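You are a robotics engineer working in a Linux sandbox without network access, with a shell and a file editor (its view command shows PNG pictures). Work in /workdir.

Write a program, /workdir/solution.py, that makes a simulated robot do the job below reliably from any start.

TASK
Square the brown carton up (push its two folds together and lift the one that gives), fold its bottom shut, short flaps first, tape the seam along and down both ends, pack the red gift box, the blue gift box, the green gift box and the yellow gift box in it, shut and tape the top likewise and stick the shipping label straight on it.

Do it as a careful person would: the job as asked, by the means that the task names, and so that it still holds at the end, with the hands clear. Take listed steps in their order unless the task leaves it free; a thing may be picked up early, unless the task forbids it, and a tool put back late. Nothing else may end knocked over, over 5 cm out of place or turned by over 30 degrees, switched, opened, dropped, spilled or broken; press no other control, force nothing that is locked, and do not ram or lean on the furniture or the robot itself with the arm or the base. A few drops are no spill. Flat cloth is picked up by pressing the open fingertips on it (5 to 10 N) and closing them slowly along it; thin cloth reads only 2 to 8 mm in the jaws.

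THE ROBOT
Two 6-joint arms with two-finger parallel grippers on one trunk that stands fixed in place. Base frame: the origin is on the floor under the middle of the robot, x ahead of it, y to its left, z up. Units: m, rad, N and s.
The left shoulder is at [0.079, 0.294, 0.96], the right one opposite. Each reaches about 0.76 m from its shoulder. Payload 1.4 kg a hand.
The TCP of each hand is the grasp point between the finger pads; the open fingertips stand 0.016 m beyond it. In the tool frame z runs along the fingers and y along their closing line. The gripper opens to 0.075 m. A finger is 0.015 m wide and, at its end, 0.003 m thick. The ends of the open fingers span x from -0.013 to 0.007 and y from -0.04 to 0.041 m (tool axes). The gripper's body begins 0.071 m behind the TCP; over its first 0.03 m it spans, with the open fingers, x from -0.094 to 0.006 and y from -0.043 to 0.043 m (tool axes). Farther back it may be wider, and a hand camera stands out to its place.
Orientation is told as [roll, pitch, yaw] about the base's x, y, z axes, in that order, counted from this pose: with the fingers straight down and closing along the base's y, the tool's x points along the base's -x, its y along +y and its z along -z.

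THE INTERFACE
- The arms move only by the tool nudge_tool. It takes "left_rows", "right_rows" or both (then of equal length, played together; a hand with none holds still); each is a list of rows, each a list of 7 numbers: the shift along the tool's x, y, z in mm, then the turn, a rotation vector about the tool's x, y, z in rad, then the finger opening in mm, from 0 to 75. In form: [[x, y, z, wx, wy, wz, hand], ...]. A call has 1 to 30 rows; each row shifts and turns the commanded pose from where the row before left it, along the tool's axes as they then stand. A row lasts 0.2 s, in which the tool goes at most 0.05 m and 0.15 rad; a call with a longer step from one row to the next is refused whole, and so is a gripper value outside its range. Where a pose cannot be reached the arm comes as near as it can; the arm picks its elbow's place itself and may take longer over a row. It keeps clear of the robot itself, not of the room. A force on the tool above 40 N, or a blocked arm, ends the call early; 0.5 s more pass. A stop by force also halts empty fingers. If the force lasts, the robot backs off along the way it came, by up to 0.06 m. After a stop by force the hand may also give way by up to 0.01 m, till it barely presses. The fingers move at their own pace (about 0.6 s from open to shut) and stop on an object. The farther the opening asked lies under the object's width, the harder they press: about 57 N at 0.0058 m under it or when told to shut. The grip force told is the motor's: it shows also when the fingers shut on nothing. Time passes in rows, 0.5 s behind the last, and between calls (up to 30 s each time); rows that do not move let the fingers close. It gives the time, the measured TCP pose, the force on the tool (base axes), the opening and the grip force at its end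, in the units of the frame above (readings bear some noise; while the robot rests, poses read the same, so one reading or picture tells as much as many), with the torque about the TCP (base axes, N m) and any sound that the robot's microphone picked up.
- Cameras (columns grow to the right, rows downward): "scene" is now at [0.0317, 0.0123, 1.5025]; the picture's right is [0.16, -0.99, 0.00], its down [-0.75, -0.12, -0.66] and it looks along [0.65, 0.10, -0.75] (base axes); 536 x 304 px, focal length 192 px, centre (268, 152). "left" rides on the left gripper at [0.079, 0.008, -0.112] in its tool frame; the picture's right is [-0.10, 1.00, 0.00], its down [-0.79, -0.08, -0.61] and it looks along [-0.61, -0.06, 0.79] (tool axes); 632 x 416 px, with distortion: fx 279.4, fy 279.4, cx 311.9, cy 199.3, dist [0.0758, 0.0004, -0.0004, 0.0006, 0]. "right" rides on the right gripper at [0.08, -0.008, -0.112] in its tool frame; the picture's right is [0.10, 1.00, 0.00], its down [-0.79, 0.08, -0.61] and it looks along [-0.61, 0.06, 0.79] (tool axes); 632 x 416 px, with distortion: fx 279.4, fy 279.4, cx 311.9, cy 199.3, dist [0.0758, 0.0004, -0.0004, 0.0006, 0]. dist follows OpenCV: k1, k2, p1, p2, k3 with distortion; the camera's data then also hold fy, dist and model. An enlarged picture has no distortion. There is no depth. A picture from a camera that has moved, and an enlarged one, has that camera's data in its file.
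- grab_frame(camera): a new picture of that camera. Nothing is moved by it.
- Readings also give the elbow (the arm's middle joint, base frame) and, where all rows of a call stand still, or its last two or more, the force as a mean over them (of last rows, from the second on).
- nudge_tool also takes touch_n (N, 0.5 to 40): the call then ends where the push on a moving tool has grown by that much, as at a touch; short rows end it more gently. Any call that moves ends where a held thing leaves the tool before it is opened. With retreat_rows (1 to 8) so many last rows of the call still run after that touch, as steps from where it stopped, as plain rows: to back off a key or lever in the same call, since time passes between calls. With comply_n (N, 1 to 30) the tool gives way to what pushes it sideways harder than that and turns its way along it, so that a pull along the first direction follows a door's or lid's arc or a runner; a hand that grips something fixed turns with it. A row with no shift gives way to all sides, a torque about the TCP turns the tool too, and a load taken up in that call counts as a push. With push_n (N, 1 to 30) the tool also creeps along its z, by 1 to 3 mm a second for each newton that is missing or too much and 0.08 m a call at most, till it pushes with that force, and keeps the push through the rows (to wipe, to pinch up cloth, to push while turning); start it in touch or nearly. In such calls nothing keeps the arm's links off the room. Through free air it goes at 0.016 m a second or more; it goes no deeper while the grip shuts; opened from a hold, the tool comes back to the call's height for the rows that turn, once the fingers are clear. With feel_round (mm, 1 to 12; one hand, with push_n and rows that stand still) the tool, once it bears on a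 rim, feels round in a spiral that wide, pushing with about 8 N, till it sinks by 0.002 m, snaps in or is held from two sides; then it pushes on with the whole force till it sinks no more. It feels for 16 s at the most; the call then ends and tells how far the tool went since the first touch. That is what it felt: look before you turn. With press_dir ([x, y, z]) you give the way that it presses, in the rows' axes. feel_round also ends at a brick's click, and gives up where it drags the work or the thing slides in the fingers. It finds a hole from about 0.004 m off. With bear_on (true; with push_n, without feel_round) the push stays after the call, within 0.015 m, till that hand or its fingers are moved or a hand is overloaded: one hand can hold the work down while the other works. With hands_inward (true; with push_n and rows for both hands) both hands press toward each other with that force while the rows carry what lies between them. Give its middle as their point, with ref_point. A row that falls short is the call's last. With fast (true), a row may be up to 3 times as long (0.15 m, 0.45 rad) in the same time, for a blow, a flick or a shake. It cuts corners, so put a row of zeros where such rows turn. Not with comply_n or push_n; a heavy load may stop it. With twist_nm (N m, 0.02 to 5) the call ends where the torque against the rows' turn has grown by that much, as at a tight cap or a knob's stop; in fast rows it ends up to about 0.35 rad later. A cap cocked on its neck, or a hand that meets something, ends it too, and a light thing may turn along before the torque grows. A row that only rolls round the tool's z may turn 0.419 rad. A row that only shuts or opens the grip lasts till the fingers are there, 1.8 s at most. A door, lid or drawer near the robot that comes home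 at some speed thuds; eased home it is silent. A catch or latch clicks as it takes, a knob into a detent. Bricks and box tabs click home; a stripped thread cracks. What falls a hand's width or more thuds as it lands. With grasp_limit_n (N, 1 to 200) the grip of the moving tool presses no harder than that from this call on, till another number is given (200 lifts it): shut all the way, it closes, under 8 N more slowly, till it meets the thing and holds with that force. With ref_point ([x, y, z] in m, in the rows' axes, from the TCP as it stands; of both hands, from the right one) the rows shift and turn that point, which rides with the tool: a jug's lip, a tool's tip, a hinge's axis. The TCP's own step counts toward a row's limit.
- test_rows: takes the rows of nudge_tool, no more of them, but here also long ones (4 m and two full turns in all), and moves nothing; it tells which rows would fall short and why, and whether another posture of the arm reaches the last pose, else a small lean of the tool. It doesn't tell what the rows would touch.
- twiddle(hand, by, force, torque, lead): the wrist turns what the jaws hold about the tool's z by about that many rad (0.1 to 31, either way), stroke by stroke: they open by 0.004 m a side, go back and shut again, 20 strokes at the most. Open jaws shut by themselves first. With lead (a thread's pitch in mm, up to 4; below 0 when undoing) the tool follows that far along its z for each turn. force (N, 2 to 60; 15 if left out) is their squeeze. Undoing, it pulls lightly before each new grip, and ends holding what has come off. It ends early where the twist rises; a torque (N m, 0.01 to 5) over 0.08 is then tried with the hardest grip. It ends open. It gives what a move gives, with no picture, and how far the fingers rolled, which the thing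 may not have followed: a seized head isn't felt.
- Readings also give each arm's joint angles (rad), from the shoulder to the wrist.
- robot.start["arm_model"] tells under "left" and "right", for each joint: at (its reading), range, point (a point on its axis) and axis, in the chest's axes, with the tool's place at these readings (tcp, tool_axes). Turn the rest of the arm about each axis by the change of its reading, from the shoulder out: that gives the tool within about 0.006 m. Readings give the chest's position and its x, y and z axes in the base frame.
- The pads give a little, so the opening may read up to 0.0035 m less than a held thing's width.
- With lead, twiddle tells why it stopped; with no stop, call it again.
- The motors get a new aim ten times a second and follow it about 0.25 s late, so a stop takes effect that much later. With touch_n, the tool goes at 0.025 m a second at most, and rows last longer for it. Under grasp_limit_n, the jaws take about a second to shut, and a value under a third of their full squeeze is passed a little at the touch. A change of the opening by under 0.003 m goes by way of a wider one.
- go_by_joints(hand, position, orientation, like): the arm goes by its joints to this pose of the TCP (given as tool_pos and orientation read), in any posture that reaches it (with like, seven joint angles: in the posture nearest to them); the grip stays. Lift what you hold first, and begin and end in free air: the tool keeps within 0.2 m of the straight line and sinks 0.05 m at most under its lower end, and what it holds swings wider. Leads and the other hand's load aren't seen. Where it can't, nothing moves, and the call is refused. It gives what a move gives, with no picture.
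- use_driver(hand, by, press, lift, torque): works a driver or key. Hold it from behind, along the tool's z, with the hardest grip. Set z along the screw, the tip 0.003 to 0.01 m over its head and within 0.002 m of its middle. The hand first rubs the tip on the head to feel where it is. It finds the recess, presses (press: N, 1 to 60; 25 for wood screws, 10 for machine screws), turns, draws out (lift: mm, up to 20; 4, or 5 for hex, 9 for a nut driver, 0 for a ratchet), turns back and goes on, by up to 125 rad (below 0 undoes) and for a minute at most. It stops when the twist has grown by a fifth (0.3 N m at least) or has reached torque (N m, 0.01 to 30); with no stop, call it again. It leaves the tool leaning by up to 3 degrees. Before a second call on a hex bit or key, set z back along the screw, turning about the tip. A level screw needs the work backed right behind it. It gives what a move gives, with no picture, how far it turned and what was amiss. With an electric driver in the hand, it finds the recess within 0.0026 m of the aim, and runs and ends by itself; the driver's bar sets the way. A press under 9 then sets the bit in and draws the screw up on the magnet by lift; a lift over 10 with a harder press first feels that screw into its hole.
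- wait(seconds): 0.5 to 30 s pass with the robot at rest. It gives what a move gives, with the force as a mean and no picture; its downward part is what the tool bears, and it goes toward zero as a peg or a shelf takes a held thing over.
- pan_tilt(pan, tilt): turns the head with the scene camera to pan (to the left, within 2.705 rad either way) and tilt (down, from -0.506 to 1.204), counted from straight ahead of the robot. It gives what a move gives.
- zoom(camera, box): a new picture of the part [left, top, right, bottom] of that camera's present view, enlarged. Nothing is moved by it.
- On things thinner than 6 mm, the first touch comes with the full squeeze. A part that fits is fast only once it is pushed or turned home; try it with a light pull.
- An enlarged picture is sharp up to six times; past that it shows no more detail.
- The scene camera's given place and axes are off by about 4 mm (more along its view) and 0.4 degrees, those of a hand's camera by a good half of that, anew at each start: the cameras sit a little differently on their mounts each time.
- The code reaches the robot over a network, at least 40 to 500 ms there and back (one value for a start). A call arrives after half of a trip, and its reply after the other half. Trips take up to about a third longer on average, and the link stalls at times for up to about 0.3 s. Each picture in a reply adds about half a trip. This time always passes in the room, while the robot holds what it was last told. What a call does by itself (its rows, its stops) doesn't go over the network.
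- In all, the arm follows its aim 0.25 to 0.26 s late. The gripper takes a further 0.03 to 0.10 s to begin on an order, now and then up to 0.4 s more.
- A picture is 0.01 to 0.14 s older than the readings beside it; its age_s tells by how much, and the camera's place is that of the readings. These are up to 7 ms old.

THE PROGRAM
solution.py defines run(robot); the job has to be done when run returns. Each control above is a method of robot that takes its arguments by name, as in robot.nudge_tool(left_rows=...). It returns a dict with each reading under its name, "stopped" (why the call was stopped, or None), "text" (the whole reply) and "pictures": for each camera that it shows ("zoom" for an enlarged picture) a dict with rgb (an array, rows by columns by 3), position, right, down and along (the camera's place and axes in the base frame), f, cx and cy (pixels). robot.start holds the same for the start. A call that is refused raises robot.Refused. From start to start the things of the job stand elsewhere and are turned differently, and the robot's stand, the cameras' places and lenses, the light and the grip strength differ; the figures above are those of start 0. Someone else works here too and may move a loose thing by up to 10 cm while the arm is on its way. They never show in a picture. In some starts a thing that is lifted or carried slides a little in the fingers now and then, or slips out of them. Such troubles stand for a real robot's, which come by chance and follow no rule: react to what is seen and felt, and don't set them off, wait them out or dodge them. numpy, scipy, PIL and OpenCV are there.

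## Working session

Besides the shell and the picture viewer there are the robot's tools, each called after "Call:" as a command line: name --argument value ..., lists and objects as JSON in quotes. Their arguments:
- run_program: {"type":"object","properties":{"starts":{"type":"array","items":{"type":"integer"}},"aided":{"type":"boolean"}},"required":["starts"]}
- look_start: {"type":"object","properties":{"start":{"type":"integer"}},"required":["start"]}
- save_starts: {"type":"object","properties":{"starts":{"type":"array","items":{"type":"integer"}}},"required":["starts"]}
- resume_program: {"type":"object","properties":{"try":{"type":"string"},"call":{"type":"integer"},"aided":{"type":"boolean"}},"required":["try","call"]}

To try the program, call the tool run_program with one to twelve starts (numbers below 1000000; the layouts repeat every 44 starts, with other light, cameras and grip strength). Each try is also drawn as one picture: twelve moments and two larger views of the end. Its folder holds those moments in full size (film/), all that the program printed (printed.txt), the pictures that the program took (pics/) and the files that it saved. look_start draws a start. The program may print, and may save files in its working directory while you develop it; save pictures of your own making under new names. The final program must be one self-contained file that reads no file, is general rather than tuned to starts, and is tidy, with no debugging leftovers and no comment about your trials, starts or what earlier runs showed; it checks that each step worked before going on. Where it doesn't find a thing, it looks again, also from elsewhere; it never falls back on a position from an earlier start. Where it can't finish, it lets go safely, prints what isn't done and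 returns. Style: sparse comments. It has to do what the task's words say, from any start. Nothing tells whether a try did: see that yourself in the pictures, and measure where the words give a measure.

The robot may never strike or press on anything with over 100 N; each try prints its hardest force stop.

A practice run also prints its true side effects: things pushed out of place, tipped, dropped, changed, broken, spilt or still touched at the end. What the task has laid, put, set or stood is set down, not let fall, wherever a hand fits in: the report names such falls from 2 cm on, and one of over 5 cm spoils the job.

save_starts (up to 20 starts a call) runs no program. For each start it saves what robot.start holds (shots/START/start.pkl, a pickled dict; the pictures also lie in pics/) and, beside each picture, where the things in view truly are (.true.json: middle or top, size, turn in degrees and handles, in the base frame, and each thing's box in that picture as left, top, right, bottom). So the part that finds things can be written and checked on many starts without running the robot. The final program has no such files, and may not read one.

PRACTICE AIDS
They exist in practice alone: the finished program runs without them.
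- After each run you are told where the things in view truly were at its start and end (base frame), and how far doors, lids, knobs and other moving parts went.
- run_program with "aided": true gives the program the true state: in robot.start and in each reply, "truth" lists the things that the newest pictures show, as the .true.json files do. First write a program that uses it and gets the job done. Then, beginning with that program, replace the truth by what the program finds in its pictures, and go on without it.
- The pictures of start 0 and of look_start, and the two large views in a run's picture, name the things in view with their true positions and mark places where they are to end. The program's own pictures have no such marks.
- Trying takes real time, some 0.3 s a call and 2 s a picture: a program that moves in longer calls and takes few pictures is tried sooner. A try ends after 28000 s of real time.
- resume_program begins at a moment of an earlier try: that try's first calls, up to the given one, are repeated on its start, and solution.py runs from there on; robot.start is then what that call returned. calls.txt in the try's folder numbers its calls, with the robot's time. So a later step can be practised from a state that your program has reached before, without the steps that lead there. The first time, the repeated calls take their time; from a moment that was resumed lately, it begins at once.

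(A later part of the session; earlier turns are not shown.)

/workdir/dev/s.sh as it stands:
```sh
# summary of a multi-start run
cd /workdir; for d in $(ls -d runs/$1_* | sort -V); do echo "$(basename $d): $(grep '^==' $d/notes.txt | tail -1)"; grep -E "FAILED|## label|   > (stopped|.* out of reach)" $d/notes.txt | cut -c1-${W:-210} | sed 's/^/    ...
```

View /tmp/a.png

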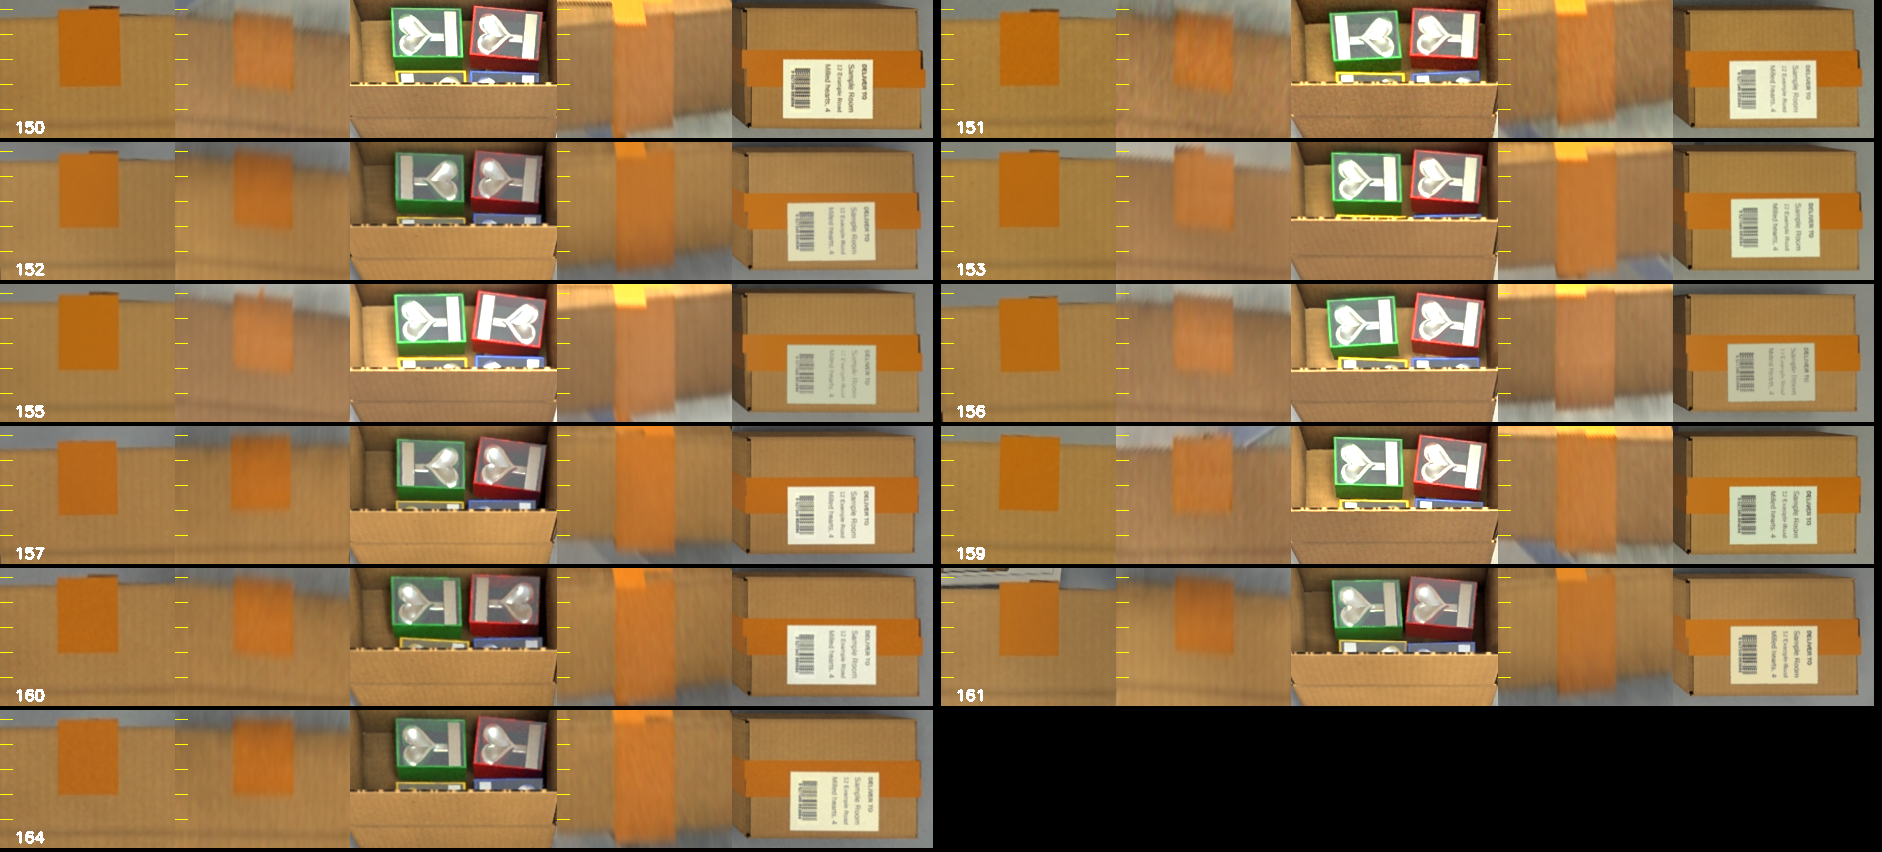

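Call:
run_program --starts '[163,165,166,167,168,169,170,171,172,176,177,179]' --aided true

```text
start 163: the program ran to its end; ended at 1384 s after 801 calls; force stops 0; side effects: none; picture: runs/081_start163/film.png
truly, at the start (base frame, m): brown carton middle [0.334, -0.053, 0.742], turned -86.0 degrees; red gift box middle [0.536, -0.063, 0.756], turned -23.0 degrees; brown carton inside top [0.294, -0.056, 0.818], turned -86.0 degrees; blue gift box middle [0.541, 0.184, 0.756], turned 38.0 degrees; green gift box middle [0.462, 0.348, 0.756], turned -126.0 degrees; yellow gift box middle [0.4, 0.182, 0.756], turned 161.0 degrees; shipping label middle [0.62, -0.345, 0.815], turned -73.0 degrees; brown carton back bottom flap middle [0.262, -0.209, 0.751], turned to 0.0 degrees (shut 90.0, open 0.0); brown carton back wall middle [0.345, -0.202, 0.751], turned to 178.0 degrees (shut 90.0, open 0.0); brown carton front bottom flap middle [0.25, -0.059, 0.742], turned to 0.0 degrees (shut 90.0, open 0.0); brown carton left bottom flap middle [0.251, -0.024, 0.748], turned to 0.0 degrees (shut 90.0, open 0.0); brown carton left wall middle [0.331, -0.018, 0.748], turned to 2.0 degrees (shut 90.0, open 0.0); brown carton back top flap middle [0.429, -0.196, 0.751], turned to 0.0 degrees (shut 90.0, open 0.0); brown carton front top flap middle [0.417, -0.046, 0.742], turned to 0.0 degrees (shut 90.0, open 0.0); brown carton left top flap middle [0.411, -0.012, 0.748], turned to 0.0 degrees (shut 90.0, open 0.0); red tape gun middle [0.406, -0.508, 0.769], turned -1.0 degrees
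truly, at the end (base frame, m): brown carton middle [0.361, 0.288, 0.788], turned 83.0 degrees; red gift box middle [0.479, 0.23, 0.763], turned 173.0 degrees; brown carton inside top [0.437, 0.278, 0.748], turned 83.0 degrees; blue gift box middle [0.421, 0.223, 0.763], turned -7.0 degrees; green gift box middle [0.473, 0.341, 0.763], turned -120.0 degrees; yellow gift box middle [0.542, 0.431, 0.756], turned 0.0 degrees; shipping label middle [0.62, -0.345, 0.815], turned -73.0 degrees; brown carton front top flap middle [0.366, 0.287, 0.871], turned to 6.3 degrees (shut 90.0, open 0.0); brown carton right top flap middle [0.452, 0.393, 0.867], turned to -1.4 degrees (shut 90.0, open 0.0); brown carton back top flap middle [0.523, 0.273, 0.87], turned to -13.4 degrees (shut 90.0, open 0.0); brown carton left top flap middle [0.424, 0.169, 0.867], turned to -1.1 degrees (shut 90.0, open 0.0); brown carton right wall middle [0.452, 0.392, 0.788], turned to 87.6 degrees (shut 90.0, open 0.0); brown carton back wall middle [0.515, 0.274, 0.787], turned to 92.4 degrees (shut 90.0, open 0.0); brown carton left wall middle [0.424, 0.17, 0.788], turned to 87.6 degrees (shut 90.0, open 0.0); brown carton right bottom flap middle [0.449, 0.354, 0.746], turned to 89.7 degrees (shut 90.0, open 0.0); brown carton back bottom flap middle [0.477, 0.279, 0.742], turned to 89.9 degrees (shut 90.0, open 0.0)
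truly, parts that move: brown carton back bottom flap turns from 90 (shut) to 0 (open) degrees: 0 at the start, 0 to 90.3 on the way, 89.9 at the end; brown carton back wall turns from 90 (shut) to 0 (open) degrees: 178 at the start, 45 to 178 on the way, 92.4 at the end; brown carton front bottom flap turns from 90 (shut) to 0 (open) degrees: 0 at the start, -1.6 to 90.3 on the way, 90 at the end; brown carton left bottom flap turns from 90 (shut) to 0 (open) degrees: 0 at the start, 0 to 135.1 on the way, 89.7 at the end; brown carton left wall turns from 90 (shut) to 0 (open) degrees: 2 at the start, 2 to 135 on the way, 87.6 at the end; brown carton back top flap turns from 90 (shut) to 0 (open) degrees: 0 at the start, -32.4 to 1.2 on the way, -13.4 at the end; brown carton front top flap turns from 90 (shut) to 0 (open) degrees: 0 at the start, -4 to 19 on the way, 6.3 at the end; brown carton left top flap turns from 90 (shut) to 0 (open) degrees: 0 at the start, -2.2 to 0.4 on the way, -1.1 at the end
Could not pack the green gift box: the green gift box stays in the fingers.
Could not pack the green gift box: the green gift box does not go into the carton.
Could not pack the green gift box: the green gift box does not go into the carton.
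GAVE UP at 13

start 165: the program ran to its end; ended at 1213 s after 608 calls; force stops 0; side effects: none; picture: runs/081_start165/film.png
truly, at the start (base frame, m): brown carton middle [0.339, 0.154, 0.742], turned -91.0 degrees; red gift box middle [0.527, 0.391, 0.756], turned 82.0 degrees; brown carton inside top [0.3, 0.155, 0.818], turned -91.0 degrees; blue gift box middle [0.379, 0.434, 0.756], turned -174.0 degrees; green gift box middle [0.266, 0.473, 0.756], turned -82.0 degrees; yellow gift box middle [0.536, 0.264, 0.756], turned 11.0 degrees; shipping label middle [0.58, -0.27, 0.815], turned -90.0 degrees; brown carton back bottom flap middle [0.252, 0.006, 0.751], turned to 0.0 degrees (shut 90.0, open 0.0); brown carton back wall middle [0.336, 0.004, 0.751], turned to 178.0 degrees (shut 90.0, open 0.0); brown carton front bottom flap middle [0.255, 0.156, 0.742], turned to 0.0 degrees (shut 90.0, open 0.0); brown carton back top flap middle [0.419, 0.002, 0.751], turned to 0.0 degrees (shut 90.0, open 0.0); brown carton left bottom flap middle [0.26, 0.191, 0.748], turned to 0.0 degrees (shut 90.0, open 0.0); brown carton left wall middle [0.34, 0.189, 0.748], turned to 2.0 degrees (shut 90.0, open 0.0); brown carton front top flap middle [0.423, 0.152, 0.742], turned to 0.0 degrees (shut 90.0, open 0.0); brown carton left top flap middle [0.42, 0.187, 0.748], turned to 0.0 degrees (shut 90.0, open 0.0)
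truly, at the end (base frame, m): brown carton middle [0.371, 0.071, 0.787], turned 20.0 degrees; yellow gift box middle [0.413, 0.041, 0.762], turned -68.0 degrees; shipping label middle [0.406, -0.024, 0.835], turned -69.0 degrees; red tape gun middle [0.392, -0.387, 0.769], turned 10.0 degrees
truly, parts that move: brown carton back bottom flap turns from 90 (shut) to 0 (open) degrees: 0 at the start, 0 to 90.3 on the way, 90 at the end; brown carton back wall turns from 90 (shut) to 0 (open) degrees: 178 at the start, 45 to 178 on the way, 90.8 at the end; brown carton front bottom flap turns from 90 (shut) to 0 (open) degrees: 0 at the start, -0.5 to 90.3 on the way, 90 at the end; brown carton back top flap turns from 90 (shut) to 0 (open) degrees: 0 at the start, -1.4 to 90.3 on the way, 90.2 at the end; brown carton left bottom flap turns from 90 (shut) to 0 (open) degrees: 0 at the start, 0 to 138.7 on the way, 89.7 at the end; brown carton left wall turns from 90 (shut) to 0 (open) degrees: 2 at the start, 2 to 135 on the way, 89.2 at the end; brown carton front top flap turns from 90 (shut) to 0 (open) degrees: 0 at the start, -2.5 to 90.3 on the way, 90.2 at the end; brown carton left top flap turns from 90 (shut) to 0 (open) degrees: 0 at the start, -0.8 to 119.3 on the way, 89.9 at the end

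start 166: the program ran to its end; ended at 1303 s after 617 calls; force stops 0; side effects: none; picture: runs/081_start166/film.png
truly, at the start (base frame, m): brown carton middle [0.411, -0.055, 0.742], turned -95.0 degrees; red gift box middle [0.495, 0.133, 0.756], turned -62.0 degrees; brown carton inside top [0.372, -0.051, 0.818], turned -95.0 degrees; blue gift box middle [0.528, 0.3, 0.756], turned 130.0 degrees; green gift box middle [0.617, 0.137, 0.756], turned -54.0 degrees; yellow gift box middle [0.628, -0.034, 0.756], turned 179.0 degrees; shipping label middle [0.787, -0.33, 0.815], turned -129.0 degrees; brown carton back bottom flap middle [0.314, -0.197, 0.751], turned to 0.0 degrees (shut 90.0, open 0.0); brown carton back wall middle [0.398, -0.204, 0.751], turned to 178.0 degrees (shut 90.0, open 0.0); brown carton back top flap middle [0.481, -0.212, 0.751], turned to 0.0 degrees (shut 90.0, open 0.0); brown carton front bottom flap middle [0.328, -0.047, 0.742], turned to 0.0 degrees (shut 90.0, open 0.0); brown carton left bottom flap middle [0.335, -0.013, 0.748], turned to 0.0 degrees (shut 90.0, open 0.0); brown carton left wall middle [0.415, -0.02, 0.748], turned to 2.0 degrees (shut 90.0, open 0.0); brown carton front top flap middle [0.495, -0.063, 0.742], turned to 0.0 degrees (shut 90.0, open 0.0); brown carton left top flap middle [0.494, -0.027, 0.748], turned to 0.0 degrees (shut 90.0, open 0.0); red tape gun middle [0.504, -0.53, 0.769], turned -8.0 degrees
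truly, at the end (base frame, m): brown carton middle [0.378, 0.071, 0.787], turned 21.0 degrees; yellow gift box middle [0.424, 0.043, 0.763], turned -67.0 degrees; shipping label middle [0.415, -0.028, 0.835], turned -70.0 degrees
truly, parts that move: brown carton back bottom flap turns from 90 (shut) to 0 (open) degrees: 0 at the start, 0 to 90.3 on the way, 90 at the end; brown carton back wall turns from 90 (shut) to 0 (open) degrees: 178 at the start, 45 to 178 on the way, 92.4 at the end; brown carton back top flap turns from 90 (shut) to 0 (open) degrees: 0 at the start, -2.3 to 90.3 on the way, 90.2 at the end; brown carton front bottom flap turns from 90 (shut) to 0 (open) degrees: 0 at the start, -0.1 to 90.3 on the way, 90 at the end; brown carton left bottom flap turns from 90 (shut) to 0 (open) degrees: 0 at the start, 0 to 134.3 on the way, 89.7 at the end; brown carton left wall turns from 90 (shut) to 0 (open) degrees: 2 at the start, 2 to 135 on the way, 87.6 at the end; brown carton front top flap turns from 90 (shut) to 0 (open) degrees: 0 at the start, -2.2 to 90.3 on the way, 90.2 at the end; brown carton left top flap turns from 90 (shut) to 0 (open) degrees: 0 at the start, -2.2 to 120.4 on the way, 89.9 at the end

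start 167: the program ran to its end; ended at 1285 s after 665 calls; force stops 0; side effects: none; picture: runs/081_start167/film.png
truly, at the start (base frame, m): brown carton middle [0.421, 0.143, 0.742], turned -66.0 degrees; red gift box middle [0.371, 0.347, 0.756], turned -81.0 degrees; brown carton inside top [0.385, 0.127, 0.818], turned -66.0 degrees; blue gift box middle [0.349, 0.538, 0.756], turned 120.0 degrees; green gift box middle [0.628, 0.299, 0.756], turned 117.0 degrees; yellow gift box middle [0.477, 0.514, 0.756], turned -149.0 degrees; shipping label middle [0.686, -0.192, 0.815], turned -117.0 degrees; brown carton front bottom flap middle [0.345, 0.109, 0.742], turned to 0.0 degrees (shut 90.0, open 0.0); brown carton left bottom flap middle [0.334, 0.142, 0.748], turned to 0.0 degrees (shut 90.0, open 0.0); brown carton back bottom flap middle [0.405, -0.028, 0.751], turned to 0.0 degrees (shut 90.0, open 0.0); brown carton left wall middle [0.407, 0.175, 0.748], turned to 2.0 degrees (shut 90.0, open 0.0); brown carton back wall middle [0.482, 0.006, 0.751], turned to 178.0 degrees (shut 90.0, open 0.0); brown carton left top flap middle [0.48, 0.207, 0.748], turned to 0.0 degrees (shut 90.0, open 0.0); brown carton front top flap middle [0.498, 0.177, 0.742], turned to 0.0 degrees (shut 90.0, open 0.0); brown carton back top flap middle [0.559, 0.039, 0.751], turned to 0.0 degrees (shut 90.0, open 0.0); red tape gun middle [0.438, -0.276, 0.769], turned 5.0 degrees
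truly, at the end (base frame, m): brown carton middle [0.371, 0.108, 0.787], turned 23.0 degrees; yellow gift box middle [0.414, 0.078, 0.762], turned 114.0 degrees; shipping label middle [0.414, 0.015, 0.835], turned -67.0 degrees; red tape gun middle [0.434, -0.273, 0.769], turned 4.0 degrees
truly, parts that move: brown carton front bottom flap turns from 90 (shut) to 0 (open) degrees: 0 at the start, 0 to 90.3 on the way, 90 at the end; brown carton left bottom flap turns from 90 (shut) to 0 (open) degrees: 0 at the start, 0 to 128.8 on the way, 89.7 at the end; brown carton back bottom flap turns from 90 (shut) to 0 (open) degrees: 0 at the start, 0 to 90.3 on the way, 90 at the end; brown carton left wall turns from 90 (shut) to 0 (open) degrees: 2 at the start, 2 to 135 on the way, 89.3 at the end; brown carton back wall turns from 90 (shut) to 0 (open) degrees: 178 at the start, 45 to 178 on the way, 90.7 at the end; brown carton left top flap turns from 90 (shut) to 0 (open) degrees: 0 at the start, -1.6 to 119.1 on the way, 89.9 at the end; brown carton front top flap turns from 90 (shut) to 0 (open) degrees: 0 at the start, -2.8 to 90.3 on the way, 90.2 at the end; brown carton back top flap turns from 90 (shut) to 0 (open) degrees: 0 at the start, -0.9 to 90.3 on the way, 90.2 at the end

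start 168: the program ran to its end; ended at 1377 s after 621 calls; force stops 0; side effects: none; picture: runs/081_start168/film.png
truly, at the start (base frame, m): brown carton middle [0.373, 0.084, 0.742], turned -89.0 degrees; red gift box middle [0.542, 0.272, 0.756], turned 58.0 degrees; brown carton inside top [0.333, 0.084, 0.818], turned -89.0 degrees; blue gift box middle [0.44, 0.399, 0.756], turned 14.0 degrees; green gift box middle [0.624, 0.116, 0.756], turned -11.0 degrees; yellow gift box middle [0.63, 0.443, 0.756], turned 162.0 degrees; shipping label middle [0.66, -0.17, 0.815], turned -111.0 degrees; red tape gun middle [0.514, -0.376, 0.769], turned 16.0 degrees; brown carton left bottom flap middle [0.292, 0.118, 0.748], turned to 0.0 degrees (shut 90.0, open 0.0); brown carton left wall middle [0.372, 0.119, 0.748], turned to 2.0 degrees (shut 90.0, open 0.0); brown carton front bottom flap middle [0.289, 0.083, 0.742], turned to 0.0 degrees (shut 90.0, open 0.0); brown carton left top flap middle [0.452, 0.121, 0.748], turned to 0.0 degrees (shut 90.0, open 0.0); brown carton right bottom flap middle [0.297, -0.102, 0.744], turned to -0.0 degrees (shut 90.0, open 0.0); brown carton right wall middle [0.377, -0.101, 0.744], turned to 2.0 degrees (shut 90.0, open 0.0); brown carton front top flap middle [0.457, 0.086, 0.742], turned to 0.0 degrees (shut 90.0, open 0.0); brown carton back bottom flap middle [0.292, -0.067, 0.751], turned to 0.0 degrees (shut 90.0, open 0.0)
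truly, at the end (base frame, m): brown carton middle [0.365, 0.114, 0.787], turned 23.0 degrees; yellow gift box middle [0.407, 0.084, 0.762], turned -67.0 degrees; shipping label middle [0.402, 0.018, 0.835], turned -67.0 degrees; brown carton front top flap middle [0.379, 0.079, 0.833], turned to 90.2 degrees (shut 90.0, open 0.0)
truly, parts that move: brown carton left bottom flap turns from 90 (shut) to 0 (open) degrees: 0 at the start, 0 to 140.7 on the way, 89.7 at the end; brown carton left wall turns from 90 (shut) to 0 (open) degrees: 2 at the start, 2 to 135 on the way, 89.3 at the end; brown carton front bottom flap turns from 90 (shut) to 0 (open) degrees: 0 at the start, -0.3 to 90.3 on the way, 90 at the end; brown carton left top flap turns from 90 (shut) to 0 (open) degrees: 0 at the start, -2.3 to 114.8 on the way, 89.9 at the end; brown carton right bottom flap turns from 90 (shut) to 0 (open) degrees: -0 at the start, -0 to 130.6 on the way, 89.7 at the end; brown carton right wall turns from 90 (shut) to 0 (open) degrees: 2 at the start, 2 to 135 on the way, 89.3 at the end; brown carton front top flap turns from 90 (shut) to 0 (open) degrees: 0 at the start, -2.8 to 90.3 on the way, 90.2 at the end; brown carton back bottom flap turns from 90 (shut) to 0 (open) degrees: 0 at the start, 0 to 90.3 on the way, 90 at the end

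start 169: the program ran to its end; ended at 1174 s after 598 calls; force stops 0; side effects: none; picture: runs/081_start169/film.png
truly, at the start (base frame, m): brown carton middle [0.46, 0.085, 0.742], turned -90.0 degrees; red gift box middle [0.376, 0.271, 0.756], turned -27.0 degrees; brown carton inside top [0.42, 0.085, 0.818], turned -90.0 degrees; blue gift box middle [0.376, 0.481, 0.756], turned -45.0 degrees; green gift box middle [0.652, 0.331, 0.756], turned -91.0 degrees; yellow gift box middle [0.49, 0.479, 0.756], turned 166.0 degrees; shipping label middle [0.68, -0.27, 0.815], turned -90.0 degrees; brown carton back bottom flap middle [0.376, -0.065, 0.751], turned to 0.0 degrees (shut 90.0, open 0.0); brown carton front bottom flap middle [0.376, 0.085, 0.742], turned to 0.0 degrees (shut 90.0, open 0.0); brown carton left bottom flap middle [0.38, 0.12, 0.748], turned to 0.0 degrees (shut 90.0, open 0.0); brown carton back wall middle [0.46, -0.065, 0.751], turned to 178.0 degrees (shut 90.0, open 0.0); brown carton left wall middle [0.46, 0.12, 0.748], turned to 2.0 degrees (shut 90.0, open 0.0); brown carton back top flap middle [0.544, -0.065, 0.751], turned to 0.0 degrees (shut 90.0, open 0.0); brown carton front top flap middle [0.544, 0.085, 0.742], turned to 0.0 degrees (shut 90.0, open 0.0); brown carton left top flap middle [0.54, 0.12, 0.748], turned to 0.0 degrees (shut 90.0, open 0.0)
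truly, at the end (base frame, m): brown carton middle [0.376, 0.075, 0.787], turned 21.0 degrees; yellow gift box middle [0.422, 0.045, 0.763], turned -67.0 degrees; shipping label middle [0.412, -0.019, 0.835], turned -68.0 degrees; red tape gun middle [0.479, -0.381, 0.769], turned 10.0 degrees
truly, parts that move: brown carton back bottom flap turns from 90 (shut) to 0 (open) degrees: 0 at the start, 0 to 90.4 on the way, 90 at the end; brown carton front bottom flap turns from 90 (shut) to 0 (open) degrees: 0 at the start, 0 to 90.4 on the way, 90 at the end; brown carton left bottom flap turns from 90 (shut) to 0 (open) degrees: 0 at the start, 0 to 138.7 on the way, 89.7 at the end; brown carton back wall turns from 90 (shut) to 0 (open) degrees: 178 at the start, 45 to 178 on the way, 89.7 at the end; brown carton left wall turns from 90 (shut) to 0 (open) degrees: 2 at the start, 2 to 135 on the way, 90.3 at the end; brown carton back top flap turns from 90 (shut) to 0 (open) degrees: 0 at the start, -1.4 to 90.3 on the way, 90.2 at the end; brown carton front top flap turns from 90 (shut) to 0 (open) degrees: 0 at the start, -3.6 to 90.3 on the way, 90.2 at the end; brown carton left top flap turns from 90 (shut) to 0 (open) degrees: 0 at the start, -0.6 to 119.7 on the way, 89.9 at the end

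start 170: the program ran to its end; ended at 1257 s after 590 calls; force stops 0; side effects: none; picture: runs/081_start170/film.png
truly, at the start (base frame, m): brown carton middle [0.345, 0.019, 0.742], turned -66.0 degrees; red gift box middle [0.352, 0.437, 0.756], turned -2.0 degrees; brown carton inside top [0.309, 0.003, 0.818], turned -66.0 degrees; blue gift box middle [0.33, 0.324, 0.756], turned 124.0 degrees; green gift box middle [0.472, 0.234, 0.756], turned -138.0 degrees; yellow gift box middle [0.526, 0.413, 0.756], turned 93.0 degrees; shipping label middle [0.622, -0.251, 0.815], turned -78.0 degrees; red tape gun middle [0.462, -0.466, 0.769], turned 21.0 degrees; brown carton right bottom flap middle [0.349, -0.182, 0.744], turned to -0.0 degrees (shut 90.0, open 0.0); brown carton back bottom flap middle [0.331, -0.152, 0.751], turned to 0.0 degrees (shut 90.0, open 0.0); brown carton left top flap middle [0.404, 0.084, 0.748], turned to 0.0 degrees (shut 90.0, open 0.0); brown carton left wall middle [0.331, 0.051, 0.748], turned to 2.0 degrees (shut 90.0, open 0.0); brown carton right wall middle [0.422, -0.15, 0.744], turned to 2.0 degrees (shut 90.0, open 0.0); brown carton front top flap middle [0.422, 0.054, 0.742], turned to 0.0 degrees (shut 90.0, open 0.0); brown carton back wall middle [0.408, -0.117, 0.751], turned to 178.0 degrees (shut 90.0, open 0.0); brown carton left bottom flap middle [0.258, 0.018, 0.748], turned to 0.0 degrees (shut 90.0, open 0.0)
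truly, at the end (base frame, m): brown carton middle [0.374, 0.072, 0.787], turned 20.0 degrees; red gift box middle [0.363, -0.058, 0.763], turned 109.0 degrees; yellow gift box middle [0.419, 0.037, 0.762], turned -70.0 degrees; shipping label middle [0.413, -0.029, 0.835], turned -70.0 degrees; red tape gun middle [0.462, -0.466, 0.769], turned 20.0 degrees
truly, parts that move: brown carton right bottom flap turns from 90 (shut) to 0 (open) degrees: -0 at the start, -0 to 132.8 on the way, 89.7 at the end; brown carton back bottom flap turns from 90 (shut) to 0 (open) degrees: 0 at the start, 0 to 90.3 on the way, 90 at the end; brown carton left top flap turns from 90 (shut) to 0 (open) degrees: 0 at the start, -1.7 to 121.4 on the way, 89.9 at the end; brown carton left wall turns from 90 (shut) to 0 (open) degrees: 2 at the start, 2 to 135 on the way, 87.4 at the end; brown carton right wall turns from 90 (shut) to 0 (open) degrees: 2 at the start, 2 to 135 on the way, 87.4 at the end; brown carton front top flap turns from 90 (shut) to 0 (open) degrees: 0 at the start, -1.9 to 90.3 on the way, 90.2 at the end; brown carton back wall turns from 90 (shut) to 0 (open) degrees: 178 at the start, 45 to 178 on the way, 92.6 at the end; brown carton left bottom flap turns from 90 (shut) to 0 (open) degrees: 0 at the start, 0 to 128.3 on the way, 89.7 at the end

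start 171: the program ran to its end; ended at 1232 s after 630 calls; force stops 0; side effects: none; picture: runs/081_start171/film.png
truly, at the start (base frame, m): brown carton middle [0.398, -0.046, 0.742], turned -84.0 degrees; red gift box middle [0.538, 0.331, 0.756], turned -7.0 degrees; brown carton inside top [0.358, -0.05, 0.818], turned -84.0 degrees; blue gift box middle [0.301, 0.394, 0.756], turned 125.0 degrees; green gift box middle [0.541, 0.147, 0.756], turned 176.0 degrees; yellow gift box middle [0.426, 0.266, 0.756], turned 149.0 degrees; shipping label middle [0.615, -0.354, 0.815], turned -126.0 degrees; brown carton left bottom flap middle [0.315, -0.019, 0.748], turned to 0.0 degrees (shut 90.0, open 0.0); brown carton front bottom flap middle [0.314, -0.055, 0.742], turned to 0.0 degrees (shut 90.0, open 0.0); brown carton left wall middle [0.394, -0.011, 0.748], turned to 2.0 degrees (shut 90.0, open 0.0); brown carton back bottom flap middle [0.33, -0.204, 0.751], turned to 0.0 degrees (shut 90.0, open 0.0); brown carton left top flap middle [0.474, -0.003, 0.748], turned to 0.0 degrees (shut 90.0, open 0.0); brown carton back wall middle [0.414, -0.195, 0.751], turned to 178.0 degrees (shut 90.0, open 0.0); brown carton front top flap middle [0.481, -0.037, 0.742], turned to 0.0 degrees (shut 90.0, open 0.0); brown carton back top flap middle [0.497, -0.186, 0.751], turned to 0.0 degrees (shut 90.0, open 0.0)
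truly, at the end (base frame, m): brown carton middle [0.368, 0.078, 0.787], turned 20.0 degrees; yellow gift box middle [0.413, 0.047, 0.763], turned -67.0 degrees; shipping label middle [0.403, -0.019, 0.835], turned -70.0 degrees; red tape gun middle [0.369, -0.496, 0.769], turned 12.0 degrees
truly, parts that move: brown carton left bottom flap turns from 90 (shut) to 0 (open) degrees: 0 at the start, 0 to 132.7 on the way, 89.7 at the end; brown carton front bottom flap turns from 90 (shut) to 0 (open) degrees: 0 at the start, -0.9 to 90.3 on the way, 90 at the end; brown carton left wall turns from 90 (shut) to 0 (open) degrees: 2 at the start, 2 to 135 on the way, 87.4 at the end; brown carton back bottom flap turns from 90 (shut) to 0 (open) degrees: 0 at the start, -0.6 to 90.3 on the way, 90 at the end; brown carton left top flap turns from 90 (shut) to 0 (open) degrees: 0 at the start, -1.5 to 115.4 on the way, 89.8 at the end; brown carton back wall turns from 90 (shut) to 0 (open) degrees: 178 at the start, 45 to 178 on the way, 92.6 at the end; brown carton front top flap turns from 90 (shut) to 0 (open) degrees: 0 at the start, -3.1 to 90.2 on the way, 90.1 at the end; brown carton back top flap turns from 90 (shut) to 0 (open) degrees: 0 at the start, -1.4 to 90.3 on the way, 90 at the end

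start 172: the program ran to its end; ended at 1388 s after 626 calls; force stops 0; side effects: none; picture: runs/081_start172/film.png
truly, at the start (base frame, m): red gift box middle [0.438, 0.166, 0.756], turned 64.0 degrees; brown carton inside top [0.319, -0.079, 0.818], turned -5.0 degrees; blue gift box middle [0.305, 0.195, 0.756], turned -9.0 degrees; green gift box middle [0.373, 0.337, 0.756], turned 97.0 degrees; yellow gift box middle [0.549, 0.188, 0.756], turned -36.0 degrees; shipping label middle [0.556, -0.335, 0.815], turned -93.0 degrees; brown carton left bottom flap middle [0.281, -0.116, 0.748], turned to 0.0 degrees (shut 90.0, open 0.0); brown carton front bottom flap middle [0.315, -0.123, 0.742], turned to 0.0 degrees (shut 90.0, open 0.0); brown carton left wall middle [0.287, -0.036, 0.748], turned to 2.0 degrees (shut 90.0, open 0.0); brown carton left top flap middle [0.293, 0.043, 0.748], turned to 0.0 degrees (shut 90.0, open 0.0); brown carton front top flap middle [0.329, 0.045, 0.742], turned to 0.0 degrees (shut 90.0, open 0.0); brown carton back bottom flap middle [0.465, -0.135, 0.751], turned to 0.0 degrees (shut 90.0, open 0.0); brown carton back wall middle [0.471, -0.051, 0.751], turned to 178.0 degrees (shut 90.0, open 0.0); brown carton back top flap middle [0.478, 0.033, 0.751], turned to 0.0 degrees (shut 90.0, open 0.0); label feeder middle [0.582, -0.336, 0.777], turned -93.0 degrees; leaflet middle [0.723, -0.036, 0.873], turned -86.0 degrees
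truly, at the end (base frame, m): brown carton middle [0.373, 0.077, 0.787], turned 22.0 degrees; blue gift box middle [0.334, 0.015, 0.763], turned 111.0 degrees; yellow gift box middle [0.414, 0.047, 0.762], turned -68.0 degrees; shipping label middle [0.415, -0.017, 0.835], turned -68.0 degrees
truly, parts that move: brown carton left bottom flap turns from 90 (shut) to 0 (open) degrees: 0 at the start, 0 to 136.3 on the way, 89.7 at the end; brown carton front bottom flap turns from 90 (shut) to 0 (open) degrees: 0 at the start, -1.2 to 90.3 on the way, 90 at the end; brown carton left wall turns from 90 (shut) to 0 (open) degrees: 2 at the start, 2 to 135 on the way, 89.1 at the end; brown carton left top flap turns from 90 (shut) to 0 (open) degrees: 0 at the start, -1.7 to 119.8 on the way, 89.9 at the end; brown carton front top flap turns from 90 (shut) to 0 (open) degrees: 0 at the start, -2 to 90.3 on the way, 90.2 at the end; brown carton back bottom flap turns from 90 (shut) to 0 (open) degrees: 0 at the start, 0 to 90.3 on the way, 90 at the end; brown carton back wall turns from 90 (shut) to 0 (open) degrees: 178 at the start, 45 to 178 on the way, 90.9 at the end; brown carton back top flap turns from 90 (shut) to 0 (open) degrees: 0 at the start, -1.5 to 90.3 on the way, 90.2 at the end

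start 176: the program ran to its end; ended at 1212 s after 597 calls; force stops 0; side effects: none; picture: runs/081_start176/film.png
truly, at the start (base frame, m): brown carton middle [0.473, 0.026, 0.742], turned -83.0 degrees; red gift box middle [0.431, 0.24, 0.756], turned -108.0 degrees; brown carton inside top [0.433, 0.021, 0.818], turned -83.0 degrees; blue gift box middle [0.441, 0.378, 0.756], turned 86.0 degrees; green gift box middle [0.575, 0.186, 0.756], turned 89.0 degrees; yellow gift box middle [0.538, 0.314, 0.756], turned -4.0 degrees; shipping label middle [0.743, -0.279, 0.815], turned -99.0 degrees; brown carton back bottom flap middle [0.407, -0.133, 0.751], turned to 0.0 degrees (shut 90.0, open 0.0); brown carton front bottom flap middle [0.389, 0.016, 0.742], turned to 0.0 degrees (shut 90.0, open 0.0); brown carton left bottom flap middle [0.389, 0.052, 0.748], turned to 0.0 degrees (shut 90.0, open 0.0); brown carton back wall middle [0.49, -0.123, 0.751], turned to 178.0 degrees (shut 90.0, open 0.0); brown carton left wall middle [0.469, 0.061, 0.748], turned to 2.0 degrees (shut 90.0, open 0.0); brown carton back top flap middle [0.573, -0.113, 0.751], turned to 0.0 degrees (shut 90.0, open 0.0); brown carton front top flap middle [0.556, 0.036, 0.742], turned to 0.0 degrees (shut 90.0, open 0.0); brown carton left top flap middle [0.548, 0.07, 0.748], turned to 0.0 degrees (shut 90.0, open 0.0)
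truly, at the end (base frame, m): brown carton middle [0.378, 0.069, 0.787], turned 22.0 degrees; yellow gift box middle [0.422, 0.035, 0.762], turned 113.0 degrees; shipping label middle [0.419, -0.03, 0.835], turned -68.0 degrees
truly, parts that move: brown carton back bottom flap turns from 90 (shut) to 0 (open) degrees: 0 at the start, -1.4 to 90.3 on the way, 90 at the end; brown carton front bottom flap turns from 90 (shut) to 0 (open) degrees: 0 at the start, -1.4 to 90.3 on the way, 90 at the end; brown carton left bottom flap turns from 90 (shut) to 0 (open) degrees: 0 at the start, 0 to 137.9 on the way, 89.7 at the end; brown carton back wall turns from 90 (shut) to 0 (open) degrees: 178 at the start, 45 to 178 on the way, 92.5 at the end; brown carton left wall turns from 90 (shut) to 0 (open) degrees: 2 at the start, 2 to 135 on the way, 87.5 at the end; brown carton back top flap turns from 90 (shut) to 0 (open) degrees: 0 at the start, -1.3 to 90.3 on the way, 90.2 at the end; brown carton front top flap turns from 90 (shut) to 0 (open) degrees: 0 at the start, -3.6 to 90.3 on the way, 90.2 at the end; brown carton left top flap turns from 90 (shut) to 0 (open) degrees: 0 at the start, -1.8 to 120.1 on the way, 89.9 at the end

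start 177: the program ran to its end; ended at 1288 s after 609 calls; force stops 0; side effects: none; picture: runs/081_start177/film.png
truly, at the start (base frame, m): brown carton middle [0.46, -0.015, 0.742], turned -90.0 degrees; red gift box middle [0.641, 0.076, 0.756], turned -118.0 degrees; brown carton inside top [0.42, -0.015, 0.818], turned -90.0 degrees; blue gift box middle [0.428, 0.309, 0.756], turned 133.0 degrees; green gift box middle [0.363, 0.186, 0.756], turned -14.0 degrees; yellow gift box middle [0.493, 0.156, 0.756], turned -106.0 degrees; shipping label middle [0.68, -0.37, 0.815], turned -90.0 degrees; brown carton back bottom flap middle [0.376, -0.165, 0.751], turned to 0.0 degrees (shut 90.0, open 0.0); brown carton front bottom flap middle [0.376, -0.015, 0.742], turned to 0.0 degrees (shut 90.0, open 0.0); brown carton left bottom flap middle [0.38, 0.02, 0.748], turned to 0.0 degrees (shut 90.0, open 0.0); brown carton back wall middle [0.46, -0.165, 0.751], turned to 178.0 degrees (shut 90.0, open 0.0); brown carton left wall middle [0.46, 0.02, 0.748], turned to 2.0 degrees (shut 90.0, open 0.0); brown carton left top flap middle [0.54, 0.02, 0.748], turned to 0.0 degrees (shut 90.0, open 0.0); brown carton back top flap middle [0.544, -0.165, 0.751], turned to 0.0 degrees (shut 90.0, open 0.0); brown carton front top flap middle [0.544, -0.015, 0.742], turned to 0.0 degrees (shut 90.0, open 0.0)
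truly, at the end (base frame, m): brown carton middle [0.37, 0.081, 0.787], turned 21.0 degrees; red gift box middle [0.363, -0.049, 0.763], turned 108.0 degrees; yellow gift box middle [0.414, 0.049, 0.762], turned 112.0 degrees; shipping label middle [0.41, -0.011, 0.835], turned -69.0 degrees
truly, parts that move: brown carton back bottom flap turns from 90 (shut) to 0 (open) degrees: 0 at the start, 0 to 90.3 on the way, 90 at the end; brown carton front bottom flap turns from 90 (shut) to 0 (open) degrees: 0 at the start, -0.9 to 90.3 on the way, 90 at the end; brown carton left bottom flap turns from 90 (shut) to 0 (open) degrees: 0 at the start, 0 to 134.5 on the way, 89.7 at the end; brown carton back wall turns from 90 (shut) to 0 (open) degrees: 178 at the start, 45 to 178 on the way, 92.6 at the end; brown carton left wall turns from 90 (shut) to 0 (open) degrees: 2 at the start, 2 to 135 on the way, 87.4 at the end; brown carton left top flap turns from 90 (shut) to 0 (open) degrees: 0 at the start, -1.8 to 122.3 on the way, 90 at the end; brown carton back top flap turns from 90 (shut) to 0 (open) degrees: 0 at the start, -1.5 to 90.3 on the way, 90.3 at the end; brown carton front top flap turns from 90 (shut) to 0 (open) degrees: 0 at the start, -3.9 to 90.3 on the way, 90.2 at the end

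start 179: the program ran to its end; ended at 1187 s after 598 calls; force stops 0; side effects: none; picture: runs/081_start179/film.png
truly, at the start (base frame, m): brown carton middle [0.51, -0.015, 0.742], turned -90.0 degrees; red gift box middle [0.39, 0.347, 0.756], turned -70.0 degrees; brown carton inside top [0.47, -0.015, 0.818], turned -90.0 degrees; blue gift box middle [0.49, 0.346, 0.756], turned -169.0 degrees; green gift box middle [0.702, 0.083, 0.756], turned 136.0 degrees; yellow gift box middle [0.57, 0.179, 0.756], turned -36.0 degrees; shipping label middle [0.73, -0.37, 0.815], turned -90.0 degrees; brown carton front bottom flap middle [0.426, -0.015, 0.742], turned to 0.0 degrees (shut 90.0, open 0.0); brown carton left bottom flap middle [0.43, 0.02, 0.748], turned to 0.0 degrees (shut 90.0, open 0.0); brown carton back bottom flap middle [0.426, -0.165, 0.751], turned to 0.0 degrees (shut 90.0, open 0.0); brown carton right bottom flap middle [0.43, -0.2, 0.744], turned to -0.0 degrees (shut 90.0, open 0.0); brown carton left wall middle [0.51, 0.02, 0.748], turned to 2.0 degrees (shut 90.0, open 0.0); brown carton back wall middle [0.51, -0.165, 0.751], turned to 178.0 degrees (shut 90.0, open 0.0); brown carton left top flap middle [0.59, 0.02, 0.748], turned to 0.0 degrees (shut 90.0, open 0.0); brown carton front top flap middle [0.594, -0.015, 0.742], turned to 0.0 degrees (shut 90.0, open 0.0); brown carton back top flap middle [0.594, -0.165, 0.751], turned to 0.0 degrees (shut 90.0, open 0.0)
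truly, at the end (base frame, m): brown carton middle [0.377, 0.079, 0.787], turned 23.0 degrees; yellow gift box middle [0.423, 0.047, 0.762], turned -67.0 degrees; shipping label middle [0.415, -0.015, 0.835], turned -68.0 degrees
truly, parts that move: brown carton front bottom flap turns from 90 (shut) to 0 (open) degrees: 0 at the start, -0.3 to 90 on the way, 90 at the end; brown carton left bottom flap turns from 90 (shut) to 0 (open) degrees: 0 at the start, 0 to 133.7 on the way, 89.7 at the end; brown carton back bottom flap turns from 90 (shut) to 0 (open) degrees: 0 at the start, 0 to 90.3 on the way, 90 at the end; brown carton right bottom flap turns from 90 (shut) to 0 (open) degrees: -0 at the start, -0 to 132 on the way, 89.6 at the end; brown carton left wall turns from 90 (shut) to 0 (open) degrees: 2 at the start, 2 to 135 on the way, 88.8 at the end; brown carton back wall turns from 90 (shut) to 0 (open) degrees: 178 at the start, 45 to 178 on the way, 91.2 at the end; brown carton left top flap turns from 90 (shut) to 0 (open) degrees: 0 at the start, -3 to 116.3 on the way, 89.9 at the end; brown carton front top flap turns from 90 (shut) to 0 (open) degrees: 0 at the start, -1.2 to 90.3 on the way, 90.2 at the end
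```

```bash
cd /workdir && cp solution_079.py solution.py; W=170 bash dev/s.sh 081 | grep -v "## label"; grep -h "## agrees" runs/081_*/notes.txt | awk '{print $3,$4}' | sort -k1,1 -k2n | uniq -c | tr -s ' \n' ' '
```

```text
081_start163: == 13 pack the green gift box @418 830s
     FAILED pack the green gift box Trouble('the green gift box stays in the fingers') <lambda>:2038 pack:1258 stow:1237
     FAILED pack the green gift box Trouble('the green gift box does not go into the carton') <lambda>:2038 pack:1261
     FAILED pack the green gift box Trouble('the green gift box does not go into the carton') <lambda>:2038 pack:1261
081_start165: == end @608 1213s
        > stopped in row 3 (right hand): the held thing left the tool; the commanded pose is now the measured one
081_start166: == end @617 1303s
081_start167: == end @665 1285s
        > stopped in row 4 (left hand): the held thing left the tool; the commanded pose is now the measured one
        > stopped in row 4 (left hand): the held thing left the tool; the commanded pose is now the measured one
        > stopped in row 2 (right hand): the held thing left the tool; the commanded pose is now the measured one
081_start168: == end @621 1376s
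081_start169: == end @598 1174s
081_start170: == end @590 1257s
081_start171: == end @630 1232s
081_start172: == end @626 1388s
081_start176: == end @597 1212s
081_start177: == end @609 1288s
081_start179: == end @598 1187s
 12 False 22 1 False 25 1 False 55 1 True 1 4 True 2 13 True 3 27 True 4 16 True 5 16 True 6 8 True 7 3 True 8 3 True 9 2 True 12 13 True 22 1 True 25 
```

```bash
cd /workdir && awk '/^== 13/{f=1} f' runs/081_start163/notes.txt | head -48 | cut -c1-150; grep "## agrees" runs/081_start163/notes.txt | head -14 | tr -s ' \n' ' '; grep "agrees.* 25 " runs/081_*/notes.txt
```

```text
== 13 pack the green gift box @418 830s
 #419 park:974 l(344 360 1159) e(-1 -0 -5) F(1 -0 2) w75 B(377 49 787) y88 t0 w88
   found green gift box (463 347 756) -35
   found yellow gift box (543 429 756) 90
   box True (381 48 787) 88  (0 2 0 1) | B(377 49 787) y88 t0 w88
 #423 pick:1132 l(479 331 818) e(-1 -4 -11) F(-0 -0 1) w75 B(377 49 788) y88 t0 w88 b[90 90 90 90]
  ## agrees True 4 0 (463 347 756)
 #425 pick:1139 l(480 331 786) e(-3 -5 -5) F(-0 0 0) w75 B(377 49 788) y88 t0 w88 b[90 90 90 90]
 #426 pick:1140 l(483 333 788) e(-0 -3 -3) F(1 -0 -1) w75 B(377 49 788) y88 t0 w88 b[90 90 90 90]
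 #427 pick:1140 l(484 334 788) e(0 -2 -3) F(-0 -0 -1) w75 B(377 49 788) y88 t0 w88 b[90 90 90 90]
 #428 pick:1141 l(480 335 756) e(-3 -2 -5) F(-1 0 0) w75 B(377 49 788) y88 t0 w88 b[90 90 90 90]
 #429 pick:1144 l(480 335 756) e(-4 -2 -5) F(-1 0 -0) w56 B(377 49 788) y88 t0 w88 b[90 90 90 90]
 #430 pick:1147 l(485 335 800) e(1 -2 -9) F(1 -0 -3) w56 B(377 49 788) y88 t0 w88 b[90 90 90 90]
 #431 stow:1222 l(381 56 953) e(0 -4 -3) F(0 0 -3) w56 r(45 41 0)t0 b(60 -31 0)t0 g(-26 -1 192)t7 B(377 50 787) y88 t0 w88 b[- - 90 90]
 #433 stow:1225 l(389 59 842) e(-4 -1 -4) F(1 -0 0) w56 r(45 41 0)t0 b(60 -32 0)t0 g(-28 6 82)t3 B(377 49 787) y88 t0 w88 b[- 90 90 90]
 #434 stow:1227 l(417 56 809) e(-4 -3 -4) F(0 -0 -1) w56 r(45 41 0)t0 b(60 -32 0)t0 g(-26 32 48)t12 B(377 49 788) y88 t0 w88 b[90 90 90 90]
 #435 stow:1228 l(416 59 790) e(-5 1 16) F(-4 2 8) w56 r(43 42 1)t7 b(60 -32 0)t0 g(-29 31 28)t12 B(377 49 787) y88 t0 w88 b[90 90 90 90]
 #436 stow:1227 l(420 56 808) e(-5 -2 -6) F(1 -2 -0) w56 r(45 42 0)t0 b(61 -32 0)t0 g(-26 36 48)t13 B(377 49 788) y89 t0 w88 b[90 90 90 90]
 #437 stow:1228 l(422 57 792) e(-4 -2 18) F(-2 2 9) w56 r(43 42 1)t7 b(61 -32 0)t0 g(-27 37 29)t13 B(377 49 787) y88 t0 w88 b[90 90 90 90]
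 #438 stow:1227 l(424 57 809) e(-6 -2 -5) F(-0 0 -1) w56 r(45 43 0)t0 b(61 -32 0)t0 g(-26 39 48)t14 B(378 49 788) y89 t0 w88 b[90 90 90 90]
 #439 stow:1228 l(427 58 792) e(-4 -1 18) F(-2 0 11) w56 r(43 43 1)t7 b(60 -31 0)t0 g(-27 40 30)t15 B(378 49 787) y89 t0 w88 b[90 90 90 90]
 #440 stow:1233 l(426 57 792) e(-4 -1 18) F(0 1 0) w62 r(44 41 1)t6 b(60 -33 0)t0 g(-35 33 14)t23 B(386 48 787) y90 t0 w88 b[90 90 90 90]
 #441 stow:1234 l(426 53 802) e(3 -3 -0) F(1 0 -2) w62 r(44 41 1)t6 b(60 -33 0)t0 g(-35 33 15)t23 B(386 48 787) y90 t0 w88 b[90 90 90 90]
 #442 stow:1235 l(381 56 882) e(0 -4 -4) F(-0 -0 -3) w57 r(45 42 0)t0 b(60 -32 0)t0 g(-35 -13 94)t29 B(386 48 787) y90 t0 w88 b[- - 90 90]
FAILED pack the green gift box Trouble('the green gift box stays in the fingers') <lambda>:2038 pack:1258 stow:1237
 #444 withdraw:2056 r(343 -360 1174) e(1 0 2) F(0 -0 -1) w60 B(386 48 787) y90 t0 w88 b[- 90 90 90]
 #445 withdraw:2063 l(509 330 831) e(26 -6 22) F(-2 -2 10) w57 B(459 277 811) y85 t22 w88 b[90 90 90 90] t[- -1 -0 -9]
 #446 put:1154 l(516 330 817) e(32 -6 57) F(-0 -3 25) w57 B(458 277 810) y85 t21 w88 b[90 90 90 90] t[- -2 10 -20]
 #447 put:1157 l(516 330 807) e(33 -6 48) F(1 -2 25) w57 B(455 277 808) y85 t18 w88 b[90 90 90 90] t[- -6 19 -32]
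 #448 put:1158 l(508 330 817) e(24 -7 11) F(-1 -0 4) w57 B(457 277 810) y85 t20 w88 b[90 90 90 90] t[- -1 9 -22]
 #449 put:1159 l(504 333 819) e(20 -4 12) F(-2 -2 3) w74 B(458 277 811) y85 t21 w88 b[90 90 90 90] t[- -2 6 -22]
 #450 put:1160 l(505 333 818) e(22 -4 17) F(2 -1 8) w75 B(457 277 811) y85 t21 w88 b[90 90 90 90] t[- -2 8 -23]
 #451 park:974 l(344 360 1161) e(-1 -0 -4) F(0 0 3) w75 B(438 281 788) y83 t0 w88 b[- 90 90 -] t[-1 -1 6 -13]
   box True (439 279 787) 84  (0 2 -0 1) | B(438 281 788) y83 t0 w88 b[- 90 90 -] t[-1 -1 6 -13]
   found green gift box (478 342 756) -29
   box True (440 279 787) 83  (-1 1 1 -12) | B(438 281 788) y83 t0 w88 b[- 90 90 -] t[-1 -1 6 -13]
   found green gift box (478 342 756) -29
   found green gift box (478 342 756) -29
   box True (440 279 787) 83  (-1 1 0 -13) | B(438 281 788) y83 t0 w88 b[- 90 90 -] t[-1 -1 6 -13]
   found green gift box (478 342 756) -29
   found green gift box (478 342 756) -29
   box True (440 279 787) 83  (-1 1 0 -13) | B(438 281 788) y83 t0 w88 b[- 90 90 -] t[-1 -1 6 -13]
   found green gift box (478 342 756) -29
   found yellow gift box (475 339 756) -29
   found green gift box (478 342 756) -29
   found yellow gift box (479 342 756) -29
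   box True (440 279 787) 83  (-1 1 0 -13) | B(438 281 788) y83 t0 w88 b[- 90 90 -] t[-1 -1 6 -13]
   found green gift box (478 342 756) -29
 ## agrees True 4 1 (544 183 756) ## agrees True 6 0 (403 180 756) ## agrees True 4 0 (516 -38 756) ## agrees True 6 1 (416 -508 769) ## agrees False 25 0 (356 452 756) ## agrees True 25 0 (356 452 756) ## agrees False 22 0 (301 460 757) ## agrees True 22 0 (301 460 757) ## agrees True 4 0 (463 347 756) runs/081_start163/notes.txt:  ## agrees False 25 0 (356 452 756)
runs/081_start163/notes.txt:  ## agrees True 25 0 (356 452 756)
```

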